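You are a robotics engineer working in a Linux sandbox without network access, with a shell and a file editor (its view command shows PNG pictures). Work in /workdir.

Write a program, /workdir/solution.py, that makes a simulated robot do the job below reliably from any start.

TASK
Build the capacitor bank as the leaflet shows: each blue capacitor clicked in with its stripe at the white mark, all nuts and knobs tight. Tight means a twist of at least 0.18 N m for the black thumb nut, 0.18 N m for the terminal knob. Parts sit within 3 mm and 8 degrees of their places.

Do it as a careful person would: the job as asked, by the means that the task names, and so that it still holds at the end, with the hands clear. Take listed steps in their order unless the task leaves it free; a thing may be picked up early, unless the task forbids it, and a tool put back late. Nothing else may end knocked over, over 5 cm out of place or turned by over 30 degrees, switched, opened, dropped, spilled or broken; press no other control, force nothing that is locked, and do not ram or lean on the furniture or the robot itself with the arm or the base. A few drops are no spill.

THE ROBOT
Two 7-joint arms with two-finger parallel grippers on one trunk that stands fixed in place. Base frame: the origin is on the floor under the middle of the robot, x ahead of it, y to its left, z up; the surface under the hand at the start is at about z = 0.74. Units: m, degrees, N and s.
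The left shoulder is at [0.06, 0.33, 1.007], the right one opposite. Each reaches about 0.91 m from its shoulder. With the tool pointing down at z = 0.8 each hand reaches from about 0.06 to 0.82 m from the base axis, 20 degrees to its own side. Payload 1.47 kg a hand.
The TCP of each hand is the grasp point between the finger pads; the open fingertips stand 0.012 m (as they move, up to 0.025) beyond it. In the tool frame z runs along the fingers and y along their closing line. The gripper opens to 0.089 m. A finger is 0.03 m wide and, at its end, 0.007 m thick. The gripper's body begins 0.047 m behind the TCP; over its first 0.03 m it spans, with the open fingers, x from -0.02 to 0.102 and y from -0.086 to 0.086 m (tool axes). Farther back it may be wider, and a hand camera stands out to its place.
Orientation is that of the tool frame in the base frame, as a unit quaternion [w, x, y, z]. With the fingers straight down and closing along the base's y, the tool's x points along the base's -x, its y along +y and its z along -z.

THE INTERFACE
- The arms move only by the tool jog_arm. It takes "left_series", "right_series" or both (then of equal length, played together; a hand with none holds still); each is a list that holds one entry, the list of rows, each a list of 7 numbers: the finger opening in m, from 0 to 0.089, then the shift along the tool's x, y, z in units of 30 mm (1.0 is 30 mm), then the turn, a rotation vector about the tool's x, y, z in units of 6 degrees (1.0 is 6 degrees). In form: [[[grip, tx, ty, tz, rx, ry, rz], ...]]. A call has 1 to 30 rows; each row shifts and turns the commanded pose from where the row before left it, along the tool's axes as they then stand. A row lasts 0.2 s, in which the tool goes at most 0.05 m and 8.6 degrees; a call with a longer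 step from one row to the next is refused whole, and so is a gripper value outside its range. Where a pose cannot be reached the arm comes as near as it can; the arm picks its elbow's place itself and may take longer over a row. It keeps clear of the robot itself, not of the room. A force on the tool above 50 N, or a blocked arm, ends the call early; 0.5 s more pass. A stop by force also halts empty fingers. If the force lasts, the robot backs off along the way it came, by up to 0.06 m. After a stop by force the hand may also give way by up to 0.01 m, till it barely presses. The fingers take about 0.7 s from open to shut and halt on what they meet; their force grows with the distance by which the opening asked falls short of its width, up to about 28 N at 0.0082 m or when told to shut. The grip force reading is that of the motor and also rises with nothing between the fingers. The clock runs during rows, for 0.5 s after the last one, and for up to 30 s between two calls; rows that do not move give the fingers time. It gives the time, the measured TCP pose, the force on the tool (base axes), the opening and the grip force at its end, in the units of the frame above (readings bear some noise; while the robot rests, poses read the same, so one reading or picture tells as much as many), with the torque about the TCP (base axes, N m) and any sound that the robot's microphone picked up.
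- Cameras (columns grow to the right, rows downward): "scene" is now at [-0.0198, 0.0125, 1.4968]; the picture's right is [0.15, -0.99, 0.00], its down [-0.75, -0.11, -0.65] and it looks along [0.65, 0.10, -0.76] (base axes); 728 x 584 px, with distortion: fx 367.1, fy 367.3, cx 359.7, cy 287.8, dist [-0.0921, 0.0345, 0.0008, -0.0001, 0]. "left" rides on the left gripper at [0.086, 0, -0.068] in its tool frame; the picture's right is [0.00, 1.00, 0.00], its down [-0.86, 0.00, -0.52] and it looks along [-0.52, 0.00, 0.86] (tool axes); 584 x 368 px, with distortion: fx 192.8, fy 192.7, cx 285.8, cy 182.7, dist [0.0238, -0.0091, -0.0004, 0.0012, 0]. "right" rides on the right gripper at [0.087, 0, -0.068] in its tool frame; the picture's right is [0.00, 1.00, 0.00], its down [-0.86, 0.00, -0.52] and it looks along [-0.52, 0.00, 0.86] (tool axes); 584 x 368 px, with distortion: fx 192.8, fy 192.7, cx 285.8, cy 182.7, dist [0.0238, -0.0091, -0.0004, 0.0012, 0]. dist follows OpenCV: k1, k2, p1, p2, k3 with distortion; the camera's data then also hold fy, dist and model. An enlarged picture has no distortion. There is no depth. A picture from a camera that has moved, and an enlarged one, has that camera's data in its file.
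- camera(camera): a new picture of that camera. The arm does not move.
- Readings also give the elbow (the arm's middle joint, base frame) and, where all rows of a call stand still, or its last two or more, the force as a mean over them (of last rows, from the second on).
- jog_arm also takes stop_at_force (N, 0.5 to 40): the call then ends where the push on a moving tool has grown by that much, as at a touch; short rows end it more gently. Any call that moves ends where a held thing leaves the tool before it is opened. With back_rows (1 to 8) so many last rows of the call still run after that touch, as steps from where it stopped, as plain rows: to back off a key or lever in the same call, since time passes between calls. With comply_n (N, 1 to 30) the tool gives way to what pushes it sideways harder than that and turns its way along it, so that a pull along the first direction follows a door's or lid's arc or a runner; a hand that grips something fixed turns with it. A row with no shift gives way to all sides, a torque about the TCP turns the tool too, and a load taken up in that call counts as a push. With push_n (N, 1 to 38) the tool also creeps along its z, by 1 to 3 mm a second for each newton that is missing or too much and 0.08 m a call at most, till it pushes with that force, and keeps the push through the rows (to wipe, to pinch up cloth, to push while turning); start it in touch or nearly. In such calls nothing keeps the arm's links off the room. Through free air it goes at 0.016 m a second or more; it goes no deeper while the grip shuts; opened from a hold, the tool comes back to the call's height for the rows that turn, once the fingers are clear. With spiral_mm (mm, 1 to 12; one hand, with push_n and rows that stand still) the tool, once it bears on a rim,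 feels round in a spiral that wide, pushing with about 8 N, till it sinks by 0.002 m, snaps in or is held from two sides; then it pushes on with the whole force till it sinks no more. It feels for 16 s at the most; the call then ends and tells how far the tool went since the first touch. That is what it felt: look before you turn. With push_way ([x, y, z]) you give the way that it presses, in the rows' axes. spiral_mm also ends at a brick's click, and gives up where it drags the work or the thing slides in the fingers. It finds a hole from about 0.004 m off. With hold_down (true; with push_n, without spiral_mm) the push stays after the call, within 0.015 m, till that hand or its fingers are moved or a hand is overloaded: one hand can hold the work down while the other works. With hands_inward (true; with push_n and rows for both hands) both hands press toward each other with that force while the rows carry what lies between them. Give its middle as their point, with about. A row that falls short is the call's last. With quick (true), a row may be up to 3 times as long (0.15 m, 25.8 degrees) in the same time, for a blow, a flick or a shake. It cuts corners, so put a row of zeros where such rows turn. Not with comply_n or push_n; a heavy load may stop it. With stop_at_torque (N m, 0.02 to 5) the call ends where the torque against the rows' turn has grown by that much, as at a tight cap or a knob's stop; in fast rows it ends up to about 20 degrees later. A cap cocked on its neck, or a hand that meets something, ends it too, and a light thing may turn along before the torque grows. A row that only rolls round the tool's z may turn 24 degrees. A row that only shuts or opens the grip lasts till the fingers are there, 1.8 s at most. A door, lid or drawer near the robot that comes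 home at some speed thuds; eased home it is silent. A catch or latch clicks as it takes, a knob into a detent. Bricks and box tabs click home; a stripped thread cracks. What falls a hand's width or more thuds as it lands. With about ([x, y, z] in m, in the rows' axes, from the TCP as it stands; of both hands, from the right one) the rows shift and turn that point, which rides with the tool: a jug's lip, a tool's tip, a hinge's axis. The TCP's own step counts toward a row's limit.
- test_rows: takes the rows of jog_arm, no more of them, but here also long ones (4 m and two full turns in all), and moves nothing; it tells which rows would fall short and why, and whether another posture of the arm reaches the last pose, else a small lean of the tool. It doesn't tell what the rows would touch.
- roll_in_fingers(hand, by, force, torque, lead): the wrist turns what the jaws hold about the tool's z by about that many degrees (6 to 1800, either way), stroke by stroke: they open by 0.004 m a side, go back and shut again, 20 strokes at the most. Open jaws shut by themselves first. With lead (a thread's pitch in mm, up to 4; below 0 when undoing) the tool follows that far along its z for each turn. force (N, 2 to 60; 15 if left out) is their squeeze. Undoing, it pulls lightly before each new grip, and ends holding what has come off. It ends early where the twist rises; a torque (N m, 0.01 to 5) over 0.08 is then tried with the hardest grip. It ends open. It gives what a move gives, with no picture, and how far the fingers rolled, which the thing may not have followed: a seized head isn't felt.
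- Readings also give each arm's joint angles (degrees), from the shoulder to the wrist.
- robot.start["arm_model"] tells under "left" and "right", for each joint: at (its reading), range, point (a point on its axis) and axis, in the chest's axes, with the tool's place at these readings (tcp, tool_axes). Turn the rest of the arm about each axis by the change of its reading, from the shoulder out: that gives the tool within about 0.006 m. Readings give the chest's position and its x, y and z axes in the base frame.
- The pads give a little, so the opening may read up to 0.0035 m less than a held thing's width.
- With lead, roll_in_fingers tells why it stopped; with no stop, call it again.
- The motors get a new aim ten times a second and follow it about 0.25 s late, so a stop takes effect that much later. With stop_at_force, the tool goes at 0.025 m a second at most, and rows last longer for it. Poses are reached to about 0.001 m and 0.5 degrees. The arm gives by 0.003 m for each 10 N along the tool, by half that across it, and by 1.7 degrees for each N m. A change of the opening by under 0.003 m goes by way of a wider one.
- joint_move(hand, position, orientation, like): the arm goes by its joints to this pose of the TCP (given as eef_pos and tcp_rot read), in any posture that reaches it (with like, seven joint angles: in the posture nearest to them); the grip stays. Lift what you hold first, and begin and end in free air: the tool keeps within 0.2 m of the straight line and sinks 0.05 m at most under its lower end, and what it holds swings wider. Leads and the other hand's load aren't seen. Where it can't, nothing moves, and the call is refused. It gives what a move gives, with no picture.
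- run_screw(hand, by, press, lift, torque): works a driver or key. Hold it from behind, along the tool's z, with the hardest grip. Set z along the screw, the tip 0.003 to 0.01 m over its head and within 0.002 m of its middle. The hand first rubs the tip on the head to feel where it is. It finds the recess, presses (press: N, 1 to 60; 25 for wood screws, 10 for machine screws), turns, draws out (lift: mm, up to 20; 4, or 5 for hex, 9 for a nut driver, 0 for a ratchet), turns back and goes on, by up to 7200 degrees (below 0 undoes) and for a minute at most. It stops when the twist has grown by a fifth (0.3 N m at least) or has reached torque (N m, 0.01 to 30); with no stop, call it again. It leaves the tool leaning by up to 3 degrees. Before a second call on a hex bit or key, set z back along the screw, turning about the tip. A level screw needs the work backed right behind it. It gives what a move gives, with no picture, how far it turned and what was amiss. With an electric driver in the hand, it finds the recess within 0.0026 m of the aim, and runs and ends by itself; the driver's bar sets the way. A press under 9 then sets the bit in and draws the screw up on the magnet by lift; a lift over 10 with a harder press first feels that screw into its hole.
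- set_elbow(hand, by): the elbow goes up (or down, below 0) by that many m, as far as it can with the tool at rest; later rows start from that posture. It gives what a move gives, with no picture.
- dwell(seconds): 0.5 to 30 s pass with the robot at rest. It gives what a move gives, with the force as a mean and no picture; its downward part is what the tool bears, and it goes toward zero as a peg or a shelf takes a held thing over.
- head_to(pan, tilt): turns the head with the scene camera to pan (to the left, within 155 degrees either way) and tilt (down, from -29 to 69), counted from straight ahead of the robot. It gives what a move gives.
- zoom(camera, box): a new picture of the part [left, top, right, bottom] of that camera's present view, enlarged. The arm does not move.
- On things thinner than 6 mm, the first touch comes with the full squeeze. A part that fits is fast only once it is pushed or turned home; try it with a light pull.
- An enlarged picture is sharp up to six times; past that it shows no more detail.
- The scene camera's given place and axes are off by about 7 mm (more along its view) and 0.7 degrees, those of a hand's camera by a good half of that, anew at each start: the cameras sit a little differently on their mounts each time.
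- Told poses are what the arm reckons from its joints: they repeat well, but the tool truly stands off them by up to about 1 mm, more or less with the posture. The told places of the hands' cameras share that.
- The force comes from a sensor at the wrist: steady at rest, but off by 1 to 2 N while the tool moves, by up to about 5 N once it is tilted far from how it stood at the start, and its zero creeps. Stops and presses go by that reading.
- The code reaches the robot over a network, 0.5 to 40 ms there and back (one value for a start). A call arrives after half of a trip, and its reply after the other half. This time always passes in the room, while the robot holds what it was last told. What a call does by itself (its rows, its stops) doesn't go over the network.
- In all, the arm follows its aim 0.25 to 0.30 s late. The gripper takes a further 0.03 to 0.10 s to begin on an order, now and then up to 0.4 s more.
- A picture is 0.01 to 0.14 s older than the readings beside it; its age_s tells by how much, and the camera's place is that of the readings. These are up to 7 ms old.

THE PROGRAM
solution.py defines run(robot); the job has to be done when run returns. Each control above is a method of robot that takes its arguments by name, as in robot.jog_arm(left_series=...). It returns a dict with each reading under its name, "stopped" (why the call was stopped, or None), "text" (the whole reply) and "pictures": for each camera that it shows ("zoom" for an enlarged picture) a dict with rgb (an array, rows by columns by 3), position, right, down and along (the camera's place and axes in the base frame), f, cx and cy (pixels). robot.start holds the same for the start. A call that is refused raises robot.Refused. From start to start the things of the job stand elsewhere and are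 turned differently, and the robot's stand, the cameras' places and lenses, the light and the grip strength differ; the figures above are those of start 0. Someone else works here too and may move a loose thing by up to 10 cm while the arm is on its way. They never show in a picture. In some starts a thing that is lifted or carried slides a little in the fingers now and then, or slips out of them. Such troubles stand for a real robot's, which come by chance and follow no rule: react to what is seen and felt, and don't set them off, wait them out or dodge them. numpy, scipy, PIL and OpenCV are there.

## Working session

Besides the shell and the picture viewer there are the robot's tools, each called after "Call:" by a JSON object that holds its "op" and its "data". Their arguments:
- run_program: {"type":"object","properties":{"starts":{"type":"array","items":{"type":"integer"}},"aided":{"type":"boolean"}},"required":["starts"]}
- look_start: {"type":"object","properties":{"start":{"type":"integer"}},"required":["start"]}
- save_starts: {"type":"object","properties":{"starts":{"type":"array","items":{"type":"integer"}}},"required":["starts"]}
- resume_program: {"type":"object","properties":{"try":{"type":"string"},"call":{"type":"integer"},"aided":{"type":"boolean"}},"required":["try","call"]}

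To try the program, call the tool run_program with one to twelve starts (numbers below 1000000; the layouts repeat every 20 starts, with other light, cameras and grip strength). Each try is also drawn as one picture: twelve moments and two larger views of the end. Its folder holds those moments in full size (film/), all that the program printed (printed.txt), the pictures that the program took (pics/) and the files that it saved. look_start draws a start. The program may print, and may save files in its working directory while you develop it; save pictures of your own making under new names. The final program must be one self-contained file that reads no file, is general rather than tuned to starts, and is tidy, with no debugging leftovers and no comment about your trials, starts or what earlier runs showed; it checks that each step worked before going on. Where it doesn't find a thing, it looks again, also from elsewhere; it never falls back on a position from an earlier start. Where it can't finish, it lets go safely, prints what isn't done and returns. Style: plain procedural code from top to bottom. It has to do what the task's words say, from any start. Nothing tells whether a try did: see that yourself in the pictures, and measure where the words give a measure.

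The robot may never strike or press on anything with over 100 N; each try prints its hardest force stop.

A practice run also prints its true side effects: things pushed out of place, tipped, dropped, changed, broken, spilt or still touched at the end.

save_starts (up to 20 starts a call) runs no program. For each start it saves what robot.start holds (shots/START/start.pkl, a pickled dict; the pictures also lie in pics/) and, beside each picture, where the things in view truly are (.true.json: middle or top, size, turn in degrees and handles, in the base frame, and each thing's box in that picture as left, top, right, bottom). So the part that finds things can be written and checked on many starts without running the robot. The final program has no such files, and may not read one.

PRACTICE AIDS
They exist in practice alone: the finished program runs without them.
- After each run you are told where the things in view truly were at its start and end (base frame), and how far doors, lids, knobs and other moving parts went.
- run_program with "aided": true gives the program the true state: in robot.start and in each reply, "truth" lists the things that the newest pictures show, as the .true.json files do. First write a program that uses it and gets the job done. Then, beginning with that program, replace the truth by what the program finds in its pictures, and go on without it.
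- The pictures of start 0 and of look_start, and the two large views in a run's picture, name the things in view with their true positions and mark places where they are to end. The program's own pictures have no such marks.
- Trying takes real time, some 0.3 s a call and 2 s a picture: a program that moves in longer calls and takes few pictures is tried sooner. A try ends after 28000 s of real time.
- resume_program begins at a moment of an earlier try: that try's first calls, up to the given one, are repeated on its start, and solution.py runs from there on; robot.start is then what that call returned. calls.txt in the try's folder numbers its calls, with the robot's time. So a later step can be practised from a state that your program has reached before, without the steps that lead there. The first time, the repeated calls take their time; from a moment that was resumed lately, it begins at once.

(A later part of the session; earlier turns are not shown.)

```bash
cd /workdir/dev; wc -l src/*.py *.py; cat src/a_model.py
```

```text
   288 src/a_model.py
   414 src/b_see.py
   223 src/c_move.py
   277 src/d_look.py
   530 src/e_work.py
    21 ba0.py
    53 ba1.py
    16 e1.py
    36 e10.py
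    48 e11.py
    26 e2.py
    47 e3.py
    37 e4.py
    15 e5.py
    29 e6.py
    39 e7.py
    31 e8.py
    53 e9.py
     3 ed.py
    98 harness.py
    24 m_board.py
    17 m_parts.py
    46 m_parts2.py
  1686 main.py
    72 meas.py
    11 mont.py
    54 off.py
     9 show.py
    18 sv.py
     6 t1.py
    24 t2.py
    17 t3.py
    15 t4.py
    10 t5.py
    14 t6.py
    41 t7.py
    26 tri.py
    12 v.py
     4 x1.py
    69 xlib.py
    65 ylib.py
  4524 total
"""Builds the capacitor bank that the leaflet shows.

Lengths are in mm and angles in degrees. A pose is a 4x4 matrix in the base frame, with z counted
from the bench top. Every thing is a dict with its kind and its pose; a part's origin is in its
underside. The scene camera finds the things, the hand cameras measure them.
"""
import contextlib
import functools
import itertools

import cv2
import numpy as np
from numpy.linalg import inv, norm
from scipy.optimize import least_squares
from scipy.spatial.transform import Rotation

BENCH = np.array([0.0, 0.0, 740.0])
SHOULDER = {"left": np.array([60.0, 330.0, 267.0]), "right": np.array([60.0, -330.0, 267.0])}
FLIP = np.diag([1.0, -1, -1, 1])
RANDOM = np.random.default_rng(0)


# ---------------------------------------------------------------- poses

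def pose(x=0.0, y=0.0, z=0.0, yaw=0.0):
    c, s = np.cos(np.radians(yaw)), np.sin(np.radians(yaw))
    return np.array([[c, -s, 0, x], [s, c, 0, y], [0, 0, 1, z], [0, 0, 0, 1]])


def frame(axes, origin):
    out = np.eye(4)
    out[:3, :3], out[:3, 3] = axes, origin
    return out


def motion(steps):
    """Poses from steps, each a shift and a rotation vector."""
    steps = np.asarray(steps, float)
    flat = steps.reshape(-1, 6)
    out = np.tile(np.eye(4), (len(flat), 1, 1))
    out[:, :3, :3] = Rotation.from_rotvec(np.radians(flat[:, 3:])).as_matrix()
    out[:, :3, 3] = flat[:, :3]
    return out.reshape(steps.shape[:-1] + (4, 4))


def step_of(at):
    return np.r_[at[:3, 3], Rotation.from_matrix(at[:3, :3]).as_rotvec(degrees=True)]


def placed(poses, points):
    return np.asarray(points, float) @ np.swapaxes(poses[..., :3, :3], -1, -2) + poses[..., None, :3, 3]


def wrap(angle):
    return (angle + 180) % 360 - 180


def direction(vector):
    return np.degrees(np.arctan2(vector[1], vector[0]))


def lean_of(at):
    """The angle between a part's own z and the vertical."""
    return np.degrees(np.arccos(np.clip(at[2, 2], -1, 1)))


def tool_pose(position, heading, tilt=0.0):
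    """Fingers down and the camera's side towards heading; a tilt above 0 lifts the camera."""
    return pose(*position, heading) @ FLIP @ motion([0, 0, 0, 0, tilt, 0])


def heading_of(tool):
    return direction(tool[:2, 1]) + 90


# ---------------------------------------------------------------- the parts' shapes

STOCK = {"strap": 1, "snubber": 1, "capacitor": 6, "red bar": 1, "blue bar": 1, "red knob": 1, "blue knob": 1, "nut": 2}
THREADED = ("nut", "red knob", "blue knob")
ROUND = ("capacitor", *THREADED)
CUPS = [(x, y) for y in (58, -4) for x in (-52, 0, 52)]

# How well each colour in a picture fits a material, its own colour first. Shade, glare and mirroring give the others.
LOOKS = {
    "blue": {"blue": 1, "black": 0.45, "grey": 0.3, "white": 0.3, "teal": 0.15},
    "red": {"red": 1, "copper": 0.6, "white": 0.3},
    "copper": {"copper": 1, "yellow": 0.7, "white": 0.4, "black": 0.4, "green": 0.3},
    "yellow": {"yellow": 1, "copper": 0.7, "white": 0.2},
    "brass": {"yellow": 1, "copper": 1, "green": 0.6, "black": 0.5, "grey": 0.4, "white": 0.4},
    "black": {"black": 1, "grey": 1, "white": 0.3, "green": 0.3, "yellow": 0.2, "teal": 0.15},
    "white": {"white": 1, "grey": 0.9, "black": 0.3},
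    "green": {"green": 1, "white": 0.8, "teal": 0.5, "grey": 0.35, "black": 0.35, "yellow": 0.3},
    "mat": {"teal": 1, "white": 0.5, "green": 0.4, "grey": 0.2, "black": 0.15},
    "print": dict.fromkeys(("white", "grey", "black", "blue", "red", "copper", "yellow", "green", "teal"), 1),
}
MATERIALS = list(LOOKS)


def block(x0, x1, y0, y1, z0, z1, material):
    (x0, x1), (y0, y1) = sorted((x0, x1)), sorted((y0, y1))
    return np.array([[x0, y0], [x1, y0], [x1, y1], [x0, y1]], float), z0, z1, material


def rod(x, y, radius, z0, z1, material):
    angles = np.arange(16) * np.pi / 8
    return np.c_[x + radius * np.cos(angles), y + radius * np.sin(angles)], z0, z1, material


def bar_solids(material):
    return [block(-11, 34, -10, 10, 0, 4, "copper"), block(34, 70, -10.5, 10.5, 0, 4.2, material),
            block(65.5, 70, -10.5, 10.5, 4.2, 22, material), block(66, 69.5, -10, 10, 22, 34, "copper")]


def knob_solids(material):
    return [rod(0, 0, 7, 0, 9, "brass"), rod(0, 0, 13, 9, 22.8, material)]


def board_solids():
    solids = [block(-116, 116, -96, 96, 0, 3, "white"), block(-110, 110, -90, 90, 3, 14, "green")]
    for x, y in CUPS:
        solids += [rod(x, y, 21, 14, 24, "black"), block(x - 8, x + 8, y - 26, y - 21, 14, 24, "white")]
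    for side, material in ((-1, "red"), (1, "blue")):
        solids += [rod(92 * side, 27, 6, 14, 64, "brass"), rod(92 * side, 27, 3, 64, 82.5, "white"),
                   block(55 * side, 103 * side, -79, -55, 14, 34, material),
                   block(31 * side, 55 * side, -78, -56, 14, 34, "brass"),
                   rod(43 * side, -67, 3, 34, 48.2, "white")]
    return solids


SOLIDS = {
    "board": board_solids(),
    "leaflet": [block(-210, 210, 12 * k - 96, 96 - 12 * k, 33 * k, 33 * k + 33, "print") for k in range(8)],
    "strap": [block(-106, 106, -20, 20, 0, 10, "yellow")],
    "snubber": [block(-23, 23, -13, 13, 0, 34, "yellow"), block(-53, -23, -9, 9, 23, 24, "white"),
                block(23, 53, -9, 9, 23, 24, "white")],
    "capacitor": [rod(0, 0, 17.4, 0, 50, "blue"), rod(0, 0, 9.5, 49, 50.1, "white"),
                  block(-6.5, 6.5, -17.5, -9.5, 2, 50.1, "white")],
    "red bar": bar_solids("red"),
    "blue bar": bar_solids("blue"),
    "red knob": knob_solids("red"),
    "blue knob": knob_solids("blue"),
    "nut": [rod(0, 0, 6.8, 0, 5, "brass"), rod(0, 0, 13, 5, 16, "black")],
}
MAIN_MATERIAL = {"board": "green", "leaflet": "white", "strap": "yellow", "snubber": "yellow",
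               "capacitor": "blue", "red bar": "red", "blue bar": "blue", "red knob": "red",
               "blue knob": "blue", "nut": "black"}


def corners(solid):
    outline, z0, z1, _ = solid
    return np.vstack([np.c_[outline, np.full(len(outline), z)] for z in (z0, z1)])


def faces(solid):
    """The outward normals of a solid's faces, and how far along them the faces lie."""
    outline, z0, z1, _ = solid
    sides = np.roll(outline, -1, 0) - outline
    normals = np.c_[sides[:, 1], -sides[:, 0], np.zeros(len(sides))]
    return np.vstack([normals, (0, 0, 1), (0, 0, -1)]), np.r_[(normals[:, :2] * outline).sum(1), z1, -z0]


def within(outline, points):
    sides = np.roll(outline, -1, 0) - outline
    offsets = points[:, None, :2] - outline
    return (sides[:, 0] * offsets[..., 1] >= sides[:, 1] * offsets[..., 0]).all(1)


def spread(low, high, pitch):
    count = max(1, round((high - low) / pitch))
    return low + (np.arange(count) + 0.5) * (high - low) / count, (high - low) / count


def skin(solids, pitch):
    """Samples of the outer surface, as rows of point, normal, area and material."""
    out = []
    for solid in solids:
        outline, z0, z1, material = solid
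        (xs, dx), (ys, dy) = (spread(outline[:, k].min(), outline[:, k].max(), pitch) for k in (0, 1))
        grid = np.array(list(itertools.product(xs, ys)))
        rows = [[x, y, z, 0, 0, up, dx * dy] for x, y in grid[within(outline, grid)] for z, up in ((z0, -1), (z1, 1))]
        zs, dz = spread(z0, z1, pitch)
        for start, end in zip(outline, np.roll(outline, -1, 0)):
            along = (end - start) / norm(end - start)
            lengths, dl = spread(0, norm(end - start), pitch)
            rows += [[*(start + t * along), z, along[1], -along[0], 0, dl * dz] for t in lengths for z in zs]
        rows = np.c_[rows, np.full(len(rows), MATERIALS.index(material))]
        for other in solids:
            probe = rows[:, :3] + 0.05 * rows[:, 3:6]
            rows = rows[~(within(other[0], probe) & (probe[:, 2] > other[1]) & (probe[:, 2] < other[2]))]
        out.append(rows)
    return np.vstack(out)


CORNERS = {kind: np.vstack([corners(solid) for solid in solids]) for kind, solids in SOLIDS.items()}
MIDDLE = {kind: (points.min(0) + points.max(0)) / 2 for kind, points in CORNERS.items()}
SIZE = {kind: norm(points - MIDDLE[kind], axis=1).max() for kind, points in CORNERS.items()}
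PITCH = {kind: 2.5 + size / 14 for kind, size in SIZE.items()}
SKIN = {kind: skin(solids, PITCH[kind]) for kind, solids in SOLIDS.items()}
# The leaflet is known by its foot: a white strip with the mat round it.
SKIN["leaflet"] = skin([block(-210, 210, -96, -56, 0, 1, "white"), block(-250, 250, -136, -56, 0, 0.5, "mat")], 9)


def corners_of(thing):
    return placed(thing["pose"], CORNERS[thing["kind"]])


def middle_of(thing):
    return placed(thing["pose"], [MIDDLE[thing["kind"]]])[0]


# An edge sample is a point, its outward normal, the colour weights that are higher inside than
# outside (OTHER for any change), and where it shows: on the side far from the camera, the near side, or on any.
FAR, NEAR, ANY = -1, 1, 0
BLUER, REDDER, WARMER = (0, -1, 1), (1, -1, 0), (1, 0, -1)
LIGHTER, DARKER, HOLLOW, OTHER = (1, 0, 0), (0, -1, 0), (-0.5, -0.3, -0.3), (0, 0, 0)


def ring(x, y, z, radius, weights, shows, count):
    angles = (np.arange(count) + 0.5) * 2 * np.pi / count
    return [[x + radius * c, y + radius * s, z, c, s, 0, *weights, shows] for c, s in zip(np.cos(angles), np.sin(angles))]


def border(x0, x1, y0, y1, z, weights, shows, count, skip=None):
    """A rectangle's sides, without the one whose outward normal has the x given as skip."""
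    (x0, x1), rows = sorted((x0, x1)), []
    for t in np.linspace(0.15, 0.85, count):
        x, y = x0 + t * (x1 - x0), y0 + t * (y1 - y0)
        rows += [[x, y0, z, 0, -1], [x, y1, z, 0, 1], [x0, y, z, -1, 0], [x1, y, z, 1, 0]]
    return [[*row, 0, *weights, shows] for row in rows if row[3] != skip]


def board_edges():
    rows = []
    for x, y in CUPS:
        for pad in (y - 6, y + 6):
            rows += border(x - 4.56, x + 4.56, pad - 2.07, pad + 2.07, 14.2, LIGHTER, ANY, 2)
        wall = ring(x, y, 14, 20.85, DARKER, NEAR, 24) + ring(x, y, 23.6, 20.85, DARKER, FAR, 24)
        rows += [row for row in wall if row[4] > -0.8]
        rows += border(x - 8.05, x + 8.05, y - 26.05, y - 21, 23, LIGHTER, FAR, 3)
    for side, weights in ((-1, REDDER), (1, BLUER)):
        rows += border(55 * side, 103 * side, -79.05, -54.95, 32.86, weights, FAR, 8, -side)
        rows += border(55 * side, 102 * side, -79.05, -54.95, 14.9, weights, NEAR, 8, -side)
        rows += border(31 * side, 55 * side, -78.04, -55.96, 32.7, WARMER, FAR, 5, side)
        rows += ring(104 * side, -33, 14.84, 2.85, LIGHTER, ANY, 10) + ring(104 * side, 84, 14.84, 2.85, LIGHTER, ANY, 10)
    return rows


def bar_edges(weights):
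    return (border(-11, 34, -9.85, 9.85, 4, OTHER, ANY, 12) + ring(0, 0, 4, 3.7, OTHER, ANY, 20) + ring(22, 0, 4, 3.1, OTHER, ANY, 16)
            + border(34, 70, -10.5, 10.5, 4.1, weights, FAR, 4, 1) + border(66, 69.5, -9.8, 9.8, 33.8, OTHER, FAR, 6))


def knob_edges(weights):
    return (ring(0, 0, 21.6, 13.1, weights, FAR, 40) + ring(0, 0, 9.6, 13.1, weights, NEAR, 40)
            + ring(0, 0, 22.8, 3.28, HOLLOW, ANY, 32))


EDGES = {kind: np.array(rows, float) for kind, rows in {
    "board": board_edges(),
    "strap": border(-106, 106, -20, 20, 9.7, WARMER, FAR, 20) + border(-106, 106, -20, 20, 0.3, WARMER, NEAR, 20)
    + ring(-92, 0, 10, 3.6, HOLLOW, ANY, 20) + ring(92, 0, 10, 3.6, HOLLOW, ANY, 20),
    "snubber": border(-23, 23, -13, 13, 31.4, WARMER, FAR, 6)
    + sum((border(32 * side, 52.85 * side, -8.85, 8.85, 24, OTHER, ANY, 8, -side)
           + ring(43 * side, 0, 24, 3.8, OTHER, ANY, 20) for side in (-1, 1)), []),
    "capacitor": ring(0, 0, 49.6, 17.1, OTHER, FAR, 48) + ring(0, 0, 1.6, 17.4, BLUER, NEAR, 48)
    + ring(0, 0, 50, 16.6, OTHER, NEAR, 40) + ring(0, 0, 50, 9.47, OTHER, ANY, 40),
    "red bar": bar_edges(REDDER),
    "blue bar": bar_edges(BLUER),
    "red knob": knob_edges(REDDER),
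    "blue knob": knob_edges(BLUER),
    "nut": ring(0, 0, 16, 11.8, OTHER, ANY, 40) + ring(0, 0, 5.5, 12.9, DARKER, NEAR, 24) + ring(0, 0, 16, 3.28, HOLLOW, ANY, 32),
}.items()}


def tip_reach(width):
    """How far the fingertips stand beyond the TCP at this opening."""
    return np.sqrt(55 ** 2 - (width / 2 - 9) ** 2) - 30


def hand_solids(width):
    """The fingers with their links, the gripper's body, the camera and the wrist, in the tool frame."""
    tip, pad = tip_reach(width), width / 2
    solids = [block(-22, 102, -86, 86, -80, -47, "black"), block(66, 114, -47, 47, -100, -56, "black"),
              rod(0, 0, 55, -300, -80, "black")]
    for side in (-1, 1):
        for thickness, low, high in ((7, 0, 11), (13, 11, 30), (20, 30, 44), (31, 44, 57), (43, 57, 72)):
            solids.append(block(-15, 15, side * pad, side * (pad + thickness), tip - high, tip - low, "black"))
    return solids
```

```bash
cd /workdir/dev; cat src/b_see.py
```

```text
# ---------------------------------------------------------------- pictures

def new_view(rgb, camera, focal, centre, cover=()):
    """A picture with maps of how well it fits each material; cover lists the point sets whose hulls hide the bench."""
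    smooth = cv2.GaussianBlur(rgb.astype(np.float32), (0, 0), 0.7)
    view = {"rgb": smooth, "pose": camera, "f": focal, "centre": np.array(centre, float)}
    view["open"] = 1 - painted(view, cover, 1.5)
    red, green, blue = cv2.split(smooth + 8)
    r, b, light = np.log(red / green), np.log(blue / green), np.maximum(np.maximum(red, green), blue)
    grey = ramp(r, -0.36, -0.24) * ramp(r, 0.2, 0.1) * ramp(b, -0.24, -0.14) * ramp(b, 0.3, 0.2)
    teal = ramp(r, -0.3, -0.42) * ramp(b, 0.2, 0.1)
    dim = light / np.average(light, weights=teal + 1e-3)
    dark = np.maximum(ramp(dim, 0.62, 0.48) * ramp(r, -0.66, -0.5), ramp(dim, 0.36, 0.26)) * ramp(abs(b), 0.3, 0.2) * ramp(r, 0.3, 0.15)
    shares = {
        "blue": ramp(b, 0.15, 0.3),
        "red": ramp(r, 0.35, 0.6) * ramp(b, -0.4, -0.25),
        "copper": ramp(r, -0.05, 0.1) * ramp(b, -0.1, -0.25),
        "yellow": ramp(r, -0.35, -0.2) * ramp(r, 0.35, 0.2) * ramp(b, -0.14, -0.24),
        "black": dark,
        "grey": grey * ramp(dim, 0.35, 0.48) * ramp(dim, 1.15, 0.95),
        "white": grey * ramp(dim, 0.8, 1.0),
        "green": teal * (1 - dark) * ramp(b, -0.24, -0.34),
        "teal": teal * (1 - dark) * ramp(b, -0.34, -0.24),
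    }
    view["fits"] = np.array([np.max([fit * shares[colour] for colour, fit in looks.items()], axis=0) for looks in LOOKS.values()])
    return view


def ramp(values, zero, one):
    return np.clip((values - zero) / (one - zero), 0, 1)


def project(view, points):
    local = placed(inv(view["pose"]), points)
    depth = np.maximum(local[..., 2], 1)
    return view["f"] * local[..., :2] / depth[..., None] + view["centre"], depth


def in_picture(view, pixels, margin=0):
    height, width = view["rgb"].shape[:2]
    return ((pixels >= margin) & (pixels <= (width - 1 - margin, height - 1 - margin))).all(-1)


def sample(image, pixels):
    pixels = pixels.astype(np.float32)
    return cv2.remap(image, pixels[..., 0], pixels[..., 1], cv2.INTER_LINEAR, borderMode=cv2.BORDER_REPLICATE)


def point_at(view, pixel, height):
    ray = view["pose"][:3, :3] @ np.r_[(np.asarray(pixel) - view["centre"]) / view["f"], 1]
    return view["pose"][:3, 3] + ray * (height - view["pose"][2, 3]) / min(ray[2], -0.05)


def painted(view, hulls, margin):
    """A mask of the pixels that these point sets, grown by the margin, cover."""
    mask = np.zeros(view["rgb"].shape[:2], np.uint8)
    for points in hulls:
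        pixels, depth = project(view, points)
        if depth.min() > 8:
            hull = cv2.convexHull(pixels.round().astype(np.int32))
            cv2.fillConvexPoly(mask, hull, 1)
            cv2.polylines(mask, [hull], True, 1, 1 + round(2 * margin * view["f"] / depth.mean()))
    return mask.astype(np.float32)


def hulls_of(things):
    return [placed(thing["pose"], corners(solid)) for thing in things for solid in SOLIDS[thing["kind"]]]


def render(view, things):
    """For each pixel, the material that these things on the mat would show there, and one over its depth."""
    height, width = view["rgb"].shape[:2]
    materials, nearness = np.full((height, width), MATERIALS.index("mat")), np.zeros((height, width), np.float32)
    xs, ys = ((np.arange(size, dtype=np.float32) - centre) / view["f"] for size, centre in zip((width, height), view["centre"].tolist()))
    for thing in things:
        camera = inv(thing["pose"]) @ view["pose"]
        for solid in SOLIDS[thing["kind"]]:
            pixels, _ = project(view, placed(thing["pose"], corners(solid)))
            (x0, y0), (x1, y1) = np.clip([pixels.min(0), pixels.max(0) + 2], 0, (width, height)).astype(int)
            normals, offsets = faces(solid)
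            gaps = offsets - normals @ camera[:3, 3] + 1e-6
            if x0 < x1 and y0 < y1 and gaps.min() < 0:
                slopes = (normals @ camera[:3, :3] / gaps[:, None]).astype(np.float32)[:, :, None, None]
                planes = slopes[:, 0] * xs[x0:x1] + (slopes[:, 1] * ys[y0:y1, None] + slopes[:, 2])
                entry = planes[gaps < 0].min(0)
                hit = (entry > planes[gaps > 0].max(0)) & (entry > nearness[y0:y1, x0:x1])
                nearness[y0:y1, x0:x1][hit], materials[y0:y1, x0:x1][hit] = entry[hit], MATERIALS.index(solid[3])
    return materials, nearness


GRID_LOW, GRID_SHAPE = np.array([-100, -1100]), (2200, 1400)


def height_map(things, margin=0):
    """The top of these things over each square mm of the bench."""
    heights = np.zeros(GRID_SHAPE, np.int16)
    for points in sorted(hulls_of(things), key=lambda points: points[:, 2].max()):
        hull = cv2.convexHull((points[:, :2] - GRID_LOW).round().astype(np.int32))
        cv2.fillConvexPoly(heights, hull, round(points[:, 2].max()))
        if margin:
            cv2.polylines(heights, [hull], True, round(points[:, 2].max()), 2 * margin)
    return heights


def height_at(heights, points):
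    cells = np.clip((points[..., :2] - GRID_LOW).round().astype(int), 0, np.array(GRID_SHAPE[::-1]) - 1)
    return heights[cells[..., 1], cells[..., 0]]


def in_sight(view, points, heights):
    """Which points are in the picture with nothing before them. Low things like the cups don't count."""
    pixels, _ = project(view, points)
    rays = view["pose"][:3, 3] - points
    path = points[:, None] + (rays / norm(rays, axis=1)[:, None])[:, None] * np.arange(3, 90, 2)[:, None]
    blocked = (height_at(heights, path) > np.maximum(path[..., 2], 25)).any(1)
    return in_picture(view, pixels, 4) & ~blocked & (sample(view["open"], pixels[None])[0] > 0.9)


# ---------------------------------------------------------------- finding things by their colours

def evidence(view, kind, others):
    """What a view says for a thing of this kind, besides the others.

    For each of its materials, "gain" is how much better that fits a pixel than what the others would show
    there, and "scope" how much better it could fit at best.
    """
    materials, nearness = render(view, others)
    scale = view["f"] / max(view["pose"][2, 3], 100)
    slack = np.ones((2 * round(0.6 * scale + 0.5) + 1,) * 2, np.uint8)
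    expected = {MATERIALS[k]: cv2.dilate((materials == k).astype(np.uint8), slack).astype(np.float32)
                for k in np.flatnonzero(np.bincount(materials.ravel()))}
    known = np.max([mask * view["fits"][MATERIALS.index(other)] for other, mask in expected.items()], axis=0)
    gain, scope = np.zeros((2, *view["fits"].shape), np.float32)
    for k in np.unique(SKIN[kind][:, 7].astype(int)):
        colour = next(iter(LOOKS[MATERIALS[k]]))
        better = view["fits"][k] - (0.6 if kind == "leaflet" else known)
        gain[k] = cv2.GaussianBlur(better * view["open"], (0, 0), 0.2 * PITCH[kind] * scale)
        scope[k] = view["open"] * (1 - np.max([mask * LOOKS[other].get(colour, 0) for other, mask in expected.items()], axis=0))
    return {"view": view, "gain": gain, "scope": scope, "nearness": nearness}


def agreement(kind, poses, proofs, layer="gain"):
    """For each pose, the sum of that layer over the pixels that the thing would cover, and their number."""
    points, normals, areas, materials = np.split(SKIN[kind], (3, 6, 7), 1)
    total, covered = np.zeros(len(poses)), np.zeros(len(poses)) + 1e-6
    for proof in proofs:
        view, (height, width) = proof["view"], proof["nearness"].shape
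        seen = (inv(view["pose"]) @ poses).astype(np.float32)
        x, y, depth = np.moveaxis(seen[:, :3, :3] @ points.T.astype(np.float32) + seen[:, :3, 3:], 1, 0)
        camera = -(seen[:, :3, :3] * seen[:, :3, 3:]).sum(1)
        depth = np.maximum(depth, 10)
        weights = np.maximum(camera @ normals.T - (normals * points).sum(1), 0) * areas[:, 0] / (depth * depth * depth)
        columns, rows = (view["f"] * along / depth + centre + 0.5 for along, centre in zip((x, y), view["centre"].tolist()))
        cells = np.clip(rows, 0, height - 1).astype(int) * width + np.clip(columns, 0, width - 1).astype(int)
        shown = (columns > 0) & (columns < width) & (rows > 0) & (rows < height) & ((depth - 3) * proof["nearness"].take(cells) < 1)
        total += (weights * shown * proof[layer].take(cells + materials[:, 0].astype(int) * height * width)).sum(1)
        covered += weights.sum(1)
    return total, covered


def search_pose(kind, seeds, proofs, scatter, on_bench=True, rounds=14):
    """The pose near the seeds that fits the evidence best, and its share of what could agree, less the share of its colour round it.

    The scatter of the trial shifts and turns, in base axes, shrinks from round to round.
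    """
    best = np.array(seeds)
    for k in range(rounds):
        steps = RANDOM.normal(size=(len(best), 240 // len(best) + 12, 6)) * scatter * 0.06 ** (k / (rounds - 1))
        steps[:, 0] = 0
        middles = placed(best, [MIDDLE[kind]])
        trials = motion(steps) @ best[:, None]
        trials[..., :3, 3] += middles + steps[..., :3] - placed(trials, [MIDDLE[kind]])[..., 0, :]
        lowest = placed(trials, CORNERS[kind])[..., 2].min(-1)
        trials[..., 2, 3] -= lowest if on_bench else np.minimum(lowest, 0)
        total = agreement(kind, trials.reshape(-1, 4, 4), proofs)[0].reshape(steps.shape[:2])
        order = np.argsort(-total.max(1))[:max(1, int(len(best) * 0.75))]
        best = trials[order, total.argmax(1)[order]]
    scope, covered = agreement(kind, best[:1], proofs, "scope")
    hulls = hulls_of([{"kind": kind, "pose": best[0]}])
    halos = [proof["gain"][MATERIALS.index(MAIN_MATERIAL[kind])][painted(proof["view"], hulls, 8) > painted(proof["view"], hulls, 3)]
             for proof in proofs]
    return best[0], total.max() / max(scope[0], 0.3 * covered[0]) - (kind in STOCK) * np.maximum(np.concatenate(halos + [[0]]), 0).mean()


def seeds_at(kind, point, upright=True):
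    """Poses of a part about this point: upright ones, or ones on each of its sides."""
    turns = [(0, 0)] if upright else [(0, 0), (180, 0), (90, 0), (-90, 0), (0, 90), (0, -90)]
    yaws = range(0, 360, 30 if upright else 60)
    return [pose(*point, yaw) @ motion([0, 0, 0, *turn, 0]) @ pose(*-MIDDLE[kind]) for turn in turns for yaw in yaws]


def blobs(kind, proofs):
    """The views and middles of the patches of the kind's main material, those of the most fitting size first."""
    main, found = MATERIALS.index(MAIN_MATERIAL[kind]), []
    expected = SKIN[kind][SKIN[kind][:, 7] == main, 6].sum() / 4
    for proof in proofs:
        view = proof["view"]
        _, _, stats, centres = cv2.connectedComponentsWithStats((proof["gain"][main] > 0.35).astype(np.uint8))
        for area, centre in zip(stats[1:, 4], centres[1:]):
            point = point_at(view, centre, 15)
            ratio = area * (project(view, [point])[1][0] / view["f"]) ** 2 / expected
            if ratio > 0.08 and room_to_edge(point) > 8:
                found.append((abs(np.log(ratio)), view, centre))
    return [entry[1:] for entry in sorted(found, key=lambda entry: entry[0])]


# ---------------------------------------------------------------- measuring things by their edges

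def find_edges(view, edges, at, window):
    """For edge samples, the strongest fitting step of colour within the window across each."""
    points, outward = placed(at, edges[:, :3]), edges[:, 3:6] @ at[:3, :3].T
    pixels, depth = project(view, points)
    along = project(view, points + 0.1 * np.cross(at[:3, 2], outward))[0] - pixels
    along /= norm(along, axis=1)[:, None] + 1e-9
    across = along[:, ::-1] * (1, -1)
    across *= np.sign(((project(view, points + 0.1 * outward)[0] - pixels) * across).sum(1))[:, None]
    reach = np.maximum(window * view["f"] / depth, 2)
    pitch = np.maximum(reach / 16, 0.35)
    offsets = np.arange(-20, 21) * pitch[:, None]
    line = pixels[:, None] + offsets[..., None] * across[:, None]
    profile = sum(sample(view["rgb"], line + k * along[:, None]) for k in (-1.5, 0, 1.5)) / 3
    change, offsets, weights = profile[:, :-4] - profile[:, 4:], offsets[:, 2:-2], edges[:, None, 6:9]
    slope = np.where(weights.any(2), (change * weights).sum(2), 0.6 * norm(change, axis=2))
    peak = (slope * np.exp(-0.5 * (offsets / reach[:, None]) ** 2))[:, 1:-1].argmax(1) + 1
    rows = np.arange(len(edges))
    before, top, after = (slope[rows, peak + k] for k in (-1, 0, 1))
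    offset = offsets[rows, peak] + pitch * np.clip(0.5 * (before - after) / np.minimum(before - 2 * top + after, -1e-6), -0.5, 0.5)
    found = (top > 6) & (top >= before) & (top >= after)
    return edges[found, :3], (pixels + offset[:, None] * across)[found], across[found]


def fit_edges(kind, start, views, heights, doubt, axes=np.eye(3), windows=(3, 2, 1, 0.6, 0.5)):
    """Refines a pose, whose shifts and turns in these axes are in doubt by that much.

    Returns the pose, the share of visible edge samples that fit it, and the doubt that remains.
    """
    pivot, change, at = frame(axes, start[:3, 3]), np.zeros(6), start
    for window in windows:
        matches, expected = [], 0
        for view in views:
            points, outward = placed(at, EDGES[kind][:, :3]), EDGES[kind][:, 3:6] @ at[:3, :3].T
            facing = ((view["pose"][:3, 3] - points) * outward).sum(1) * EDGES[kind][:, 9] >= 0
            edges = EDGES[kind][facing & in_sight(view, points, heights)]
            expected += len(edges)
            if len(edges):
                matches.append((view, *find_edges(view, edges, at, window)))
        for _ in range(3):
            normal, slope, fitting = np.diag(1 / np.square(doubt)), -change / np.square(doubt), 0
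            for view, points, targets, across in matches:
                world = placed(at, points)
                pixels, depth = project(view, world)
                inward = -((pixels - view["centre"]) * across).sum(1) / view["f"]
                pull = np.c_[across, inward] @ view["pose"][:3, :3].T @ axes * (view["f"] / depth)[:, None]
                jacobian = np.c_[pull, np.radians(np.cross((world - at[:3, 3]) @ axes, pull))]
                misses = ((targets - pixels) * across).sum(1)
                noise = np.maximum(0.3 * window * view["f"] / depth, 0.45)
                weights = 0.25 / (noise ** 2 + misses ** 2)
                normal += jacobian.T @ (jacobian * weights[:, None])
                slope += jacobian.T @ (misses * weights)
                fitting += (abs(misses) < 2 * noise).sum()
            change = change + np.linalg.solve(normal, slope)
            at = pivot @ motion(change) @ inv(pivot) @ start
    return at, fitting / max(expected, 20), np.sqrt(np.diag(inv(normal)))


def top_of_capacitor(view, at, radii):
    """The colours on circles about a capacitor's top, by radius and by degree from its x."""
    angles = np.radians(np.arange(360))
    points = np.stack([np.outer(radii, np.cos(angles)), np.outer(radii, np.sin(angles)), np.full((len(radii), 360), 50)], -1)
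    return sample(view["rgb"], project(view, placed(at, points))[0])


def turned_to_stripe(view, at):
    """The capacitor's pose turned so that its white sector is at -y, and how clearly that shows."""
    colours = top_of_capacitor(view, at, np.arange(11, 16)).mean(0) + 8
    whiteness = np.log(colours[:, 0] / colours[:, 2])
    sector = np.convolve(np.tile(whiteness, 3), np.ones(45) / 45, "same")[360:720]
    peak = sector.argmax()
    return at @ pose(yaw=peak + 90), sector[peak] - np.roll(sector, -peak)[50:310].max()


def turned_to_cross(view, at):
    """The capacitor's pose turned by the least angle that lays its axes on the cross in its top."""
    shade = top_of_capacitor(view, at, np.arange(2.5, 6.1, 0.5)).sum(2)
    arms = (shade / shade.mean(1)[:, None]).mean(0).reshape(4, 90).mean(0)
    return at @ pose(yaw=(np.convolve(np.tile(arms, 3), np.hanning(13), "same")[90:180].argmin() + 45) % 90 - 45)


def turned_to_label(view, at):
    """The snubber's pose turned so that the longer line of its label is at -y."""
    xs, ys = np.meshgrid(np.arange(-17, 17.1, 0.5), np.arange(-9, 9.1, 0.5))
    shade = sample(view["rgb"], project(view, placed(at, np.stack([xs, ys, np.full(xs.shape, 34)], -1)))[0])[..., 0]
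    ink = 1 - shade / cv2.morphologyEx(shade + 1, cv2.MORPH_CLOSE, np.ones((9, 9)))
    return at @ pose(yaw=180 * ((np.maximum(ink - 0.08, 0) * np.sign(ys) * xs ** 2).sum() > 0))


# ---------------------------------------------------------------- what stands on the bench

THINGS = []
MIRAGES = []
WORLD = {}


def things_but(*left_out):
    return [thing for thing in THINGS if not any(thing is other for other in left_out)]


def loose(kind=None):
    return [thing for thing in THINGS if thing["kind"] in STOCK and "seat" not in thing and kind in (None, thing["kind"])]


def forget(thing):
    THINGS[:] = things_but(thing)


def missing(kind):
    return STOCK[kind] - sum(thing["kind"] == kind for thing in THINGS)


def room_to_edge(point):
    return cv2.pointPolygonTest(WORLD["outline"], (float(point[0]), float(point[1])), True)


def find_bench(view):
    """Notes the outline of the mat, the board and the leaflet. Tells whether the board was there."""
    red, green, _ = cv2.split(view["rgb"] + 8)
    mask = ((view["fits"][MATERIALS.index("mat")] > 0.55) & (red < 0.64 * green)).astype(np.uint8)
    contours, _ = cv2.findContours(cv2.morphologyEx(mask, cv2.MORPH_OPEN, np.ones((5, 5))), cv2.RETR_EXTERNAL, cv2.CHAIN_APPROX_SIMPLE)
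    if not contours:
        return False
    hull = cv2.convexHull(max(contours, key=cv2.contourArea))[:, 0]
    WORLD["outline"] = np.array([point_at(view, pixel, 0)[:2] for pixel in hull], np.float32)
    proofs = [evidence(view, "board", [])]
    fits = [search_pose("board", seeds_at("board", point_at(view, pixel, 14)), proofs, (15, 15, 0, 0, 0, 12))
            for _, pixel in blobs("board", proofs)[:2]]
    at, share = max(fits, key=lambda fit: fit[1], default=(None, 0))
    if share < 0.4:
        return False
    at, _, _ = fit_edges("board", at, [view], height_map([]), (5, 5, 0.01, 0.01, 0.01, 2), windows=(6, 4, 3, 2))
    WORLD["board"] = {"kind": "board", "pose": at}
    seeds = [pose(at[0, 3] + x, at[1, 3] + y, 0, -90) for x in (250, 300, 350, 400) for y in range(-240, 241, 80)]
    at, share = search_pose("leaflet", seeds, [evidence(view, "leaflet", [WORLD["board"]])], (30, 30, 0, 0, 0, 8), rounds=24)
    THINGS[:] = [WORLD["board"]] + [{"kind": "leaflet", "pose": at}] * bool(share > 0.3)
    return True


def on_mat(thing):
    return corners_of(thing)[:, 2].min() < 1.5


def over_board(point, margin=2):
    return bool((abs(placed(inv(WORLD["board"]["pose"]), [point])[0, :2]) < (116 + margin, 96 + margin)).all())


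def recheck(view, radius=np.inf):
    """Follows the parts on the mat that this view shows within the radius. Forgets those that are gone, and tells whether any is."""
    count = len(THINGS)
    for thing in filter(on_mat, loose()):
        kind, at = thing["kind"], thing["pose"]
        if norm(middle_of(thing)[:2] - view["pose"][:2, 3]) > radius or not in_picture(view, project(view, corners_of(thing))[0]).all():
            continue
        proofs = [evidence(view, kind, things_but(thing))]
        if np.divide(*agreement(kind, at[None], proofs, "scope"))[0] > 0.55:
            found, share = search_pose(kind, [at], proofs, (3, 3, 0, 0, 0, 4), rounds=8)
            if share < 0.3:
                forget(thing)
            elif share > 0.6 and "measured" not in thing:
                thing["pose"] = found
    return len(THINGS) < count


def discover(views, radius=np.inf):
    """Adds the missing parts that these views show within the radius, at rough poses. A part on the board takes two views."""
    for upright, least in ((True, 0.75), (True, 0.6), (False, 0.4)):
        for kind in STOCK:
            while missing(kind) > 0:
                proofs, fits = [evidence(view, kind, THINGS) for view in views], []
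                for view, pixel in blobs(kind, proofs):
                    point = point_at(view, pixel, MIDDLE[kind][2])
                    over = [place for place in (point_at(view, pixel, height) for height in (30, 50, 80)) if over_board(place, 20)]
                    if len(fits) > 2 + len(views) or norm(point[:2] - view["pose"][:2, 3]) > radius:
                        continue
                    if upright:
                        fit = search_pose(kind, seeds_at(kind, point), proofs, (10, 10, 0, 0, 0, 15))
                    else:
                        over *= len(views) > 1
                        seeds = sum((seeds_at(kind, place, False) for place in [point, *over]), [])
                        fit = search_pose(kind, seeds, proofs, (8, 8, 6, 15, 15, 15), not over, 18)
                    middle = placed(fit[0], [MIDDLE[kind]])[0]
                    mirage = any(kind == other and norm(middle - place) < 20 for other, place in MIRAGES)
                    if not mirage and (not over_board(middle) or (len(views) > 1 and not upright)):
                        fits.append(fit)
                        if fit[1] > 0.8:
                            break
                at, share = max(fits, key=lambda fit: fit[1], default=(None, 0))
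                if share < least:
                    break
                THINGS.append({"kind": kind, "pose": at})


def mosaic(tiles):
    """One picture from enlarged parts of the same view, with its focal length and centre."""
    focal = min(tile["f"] for tile in tiles)
    spans = np.array([[(np.array(corner) - (tile["cx"], tile["cy"])) / tile["f"] * focal
                       for corner in ((0, 0), tile["rgb"].shape[1::-1])] for tile in tiles])
    centre = -spans[:, 0].min(0)
    size = (spans[:, 1].max(0) + centre).astype(int)
    rgb = np.zeros((size[1], size[0], 3), np.uint8)
    for tile, span in zip(tiles, spans):
        warp = np.c_[np.eye(2) * focal / tile["f"], span[0] + centre]
        cv2.warpAffine(np.ascontiguousarray(tile["rgb"]), warp, tuple(size), rgb, borderMode=cv2.BORDER_TRANSPARENT)
    return rgb, focal, centre
```

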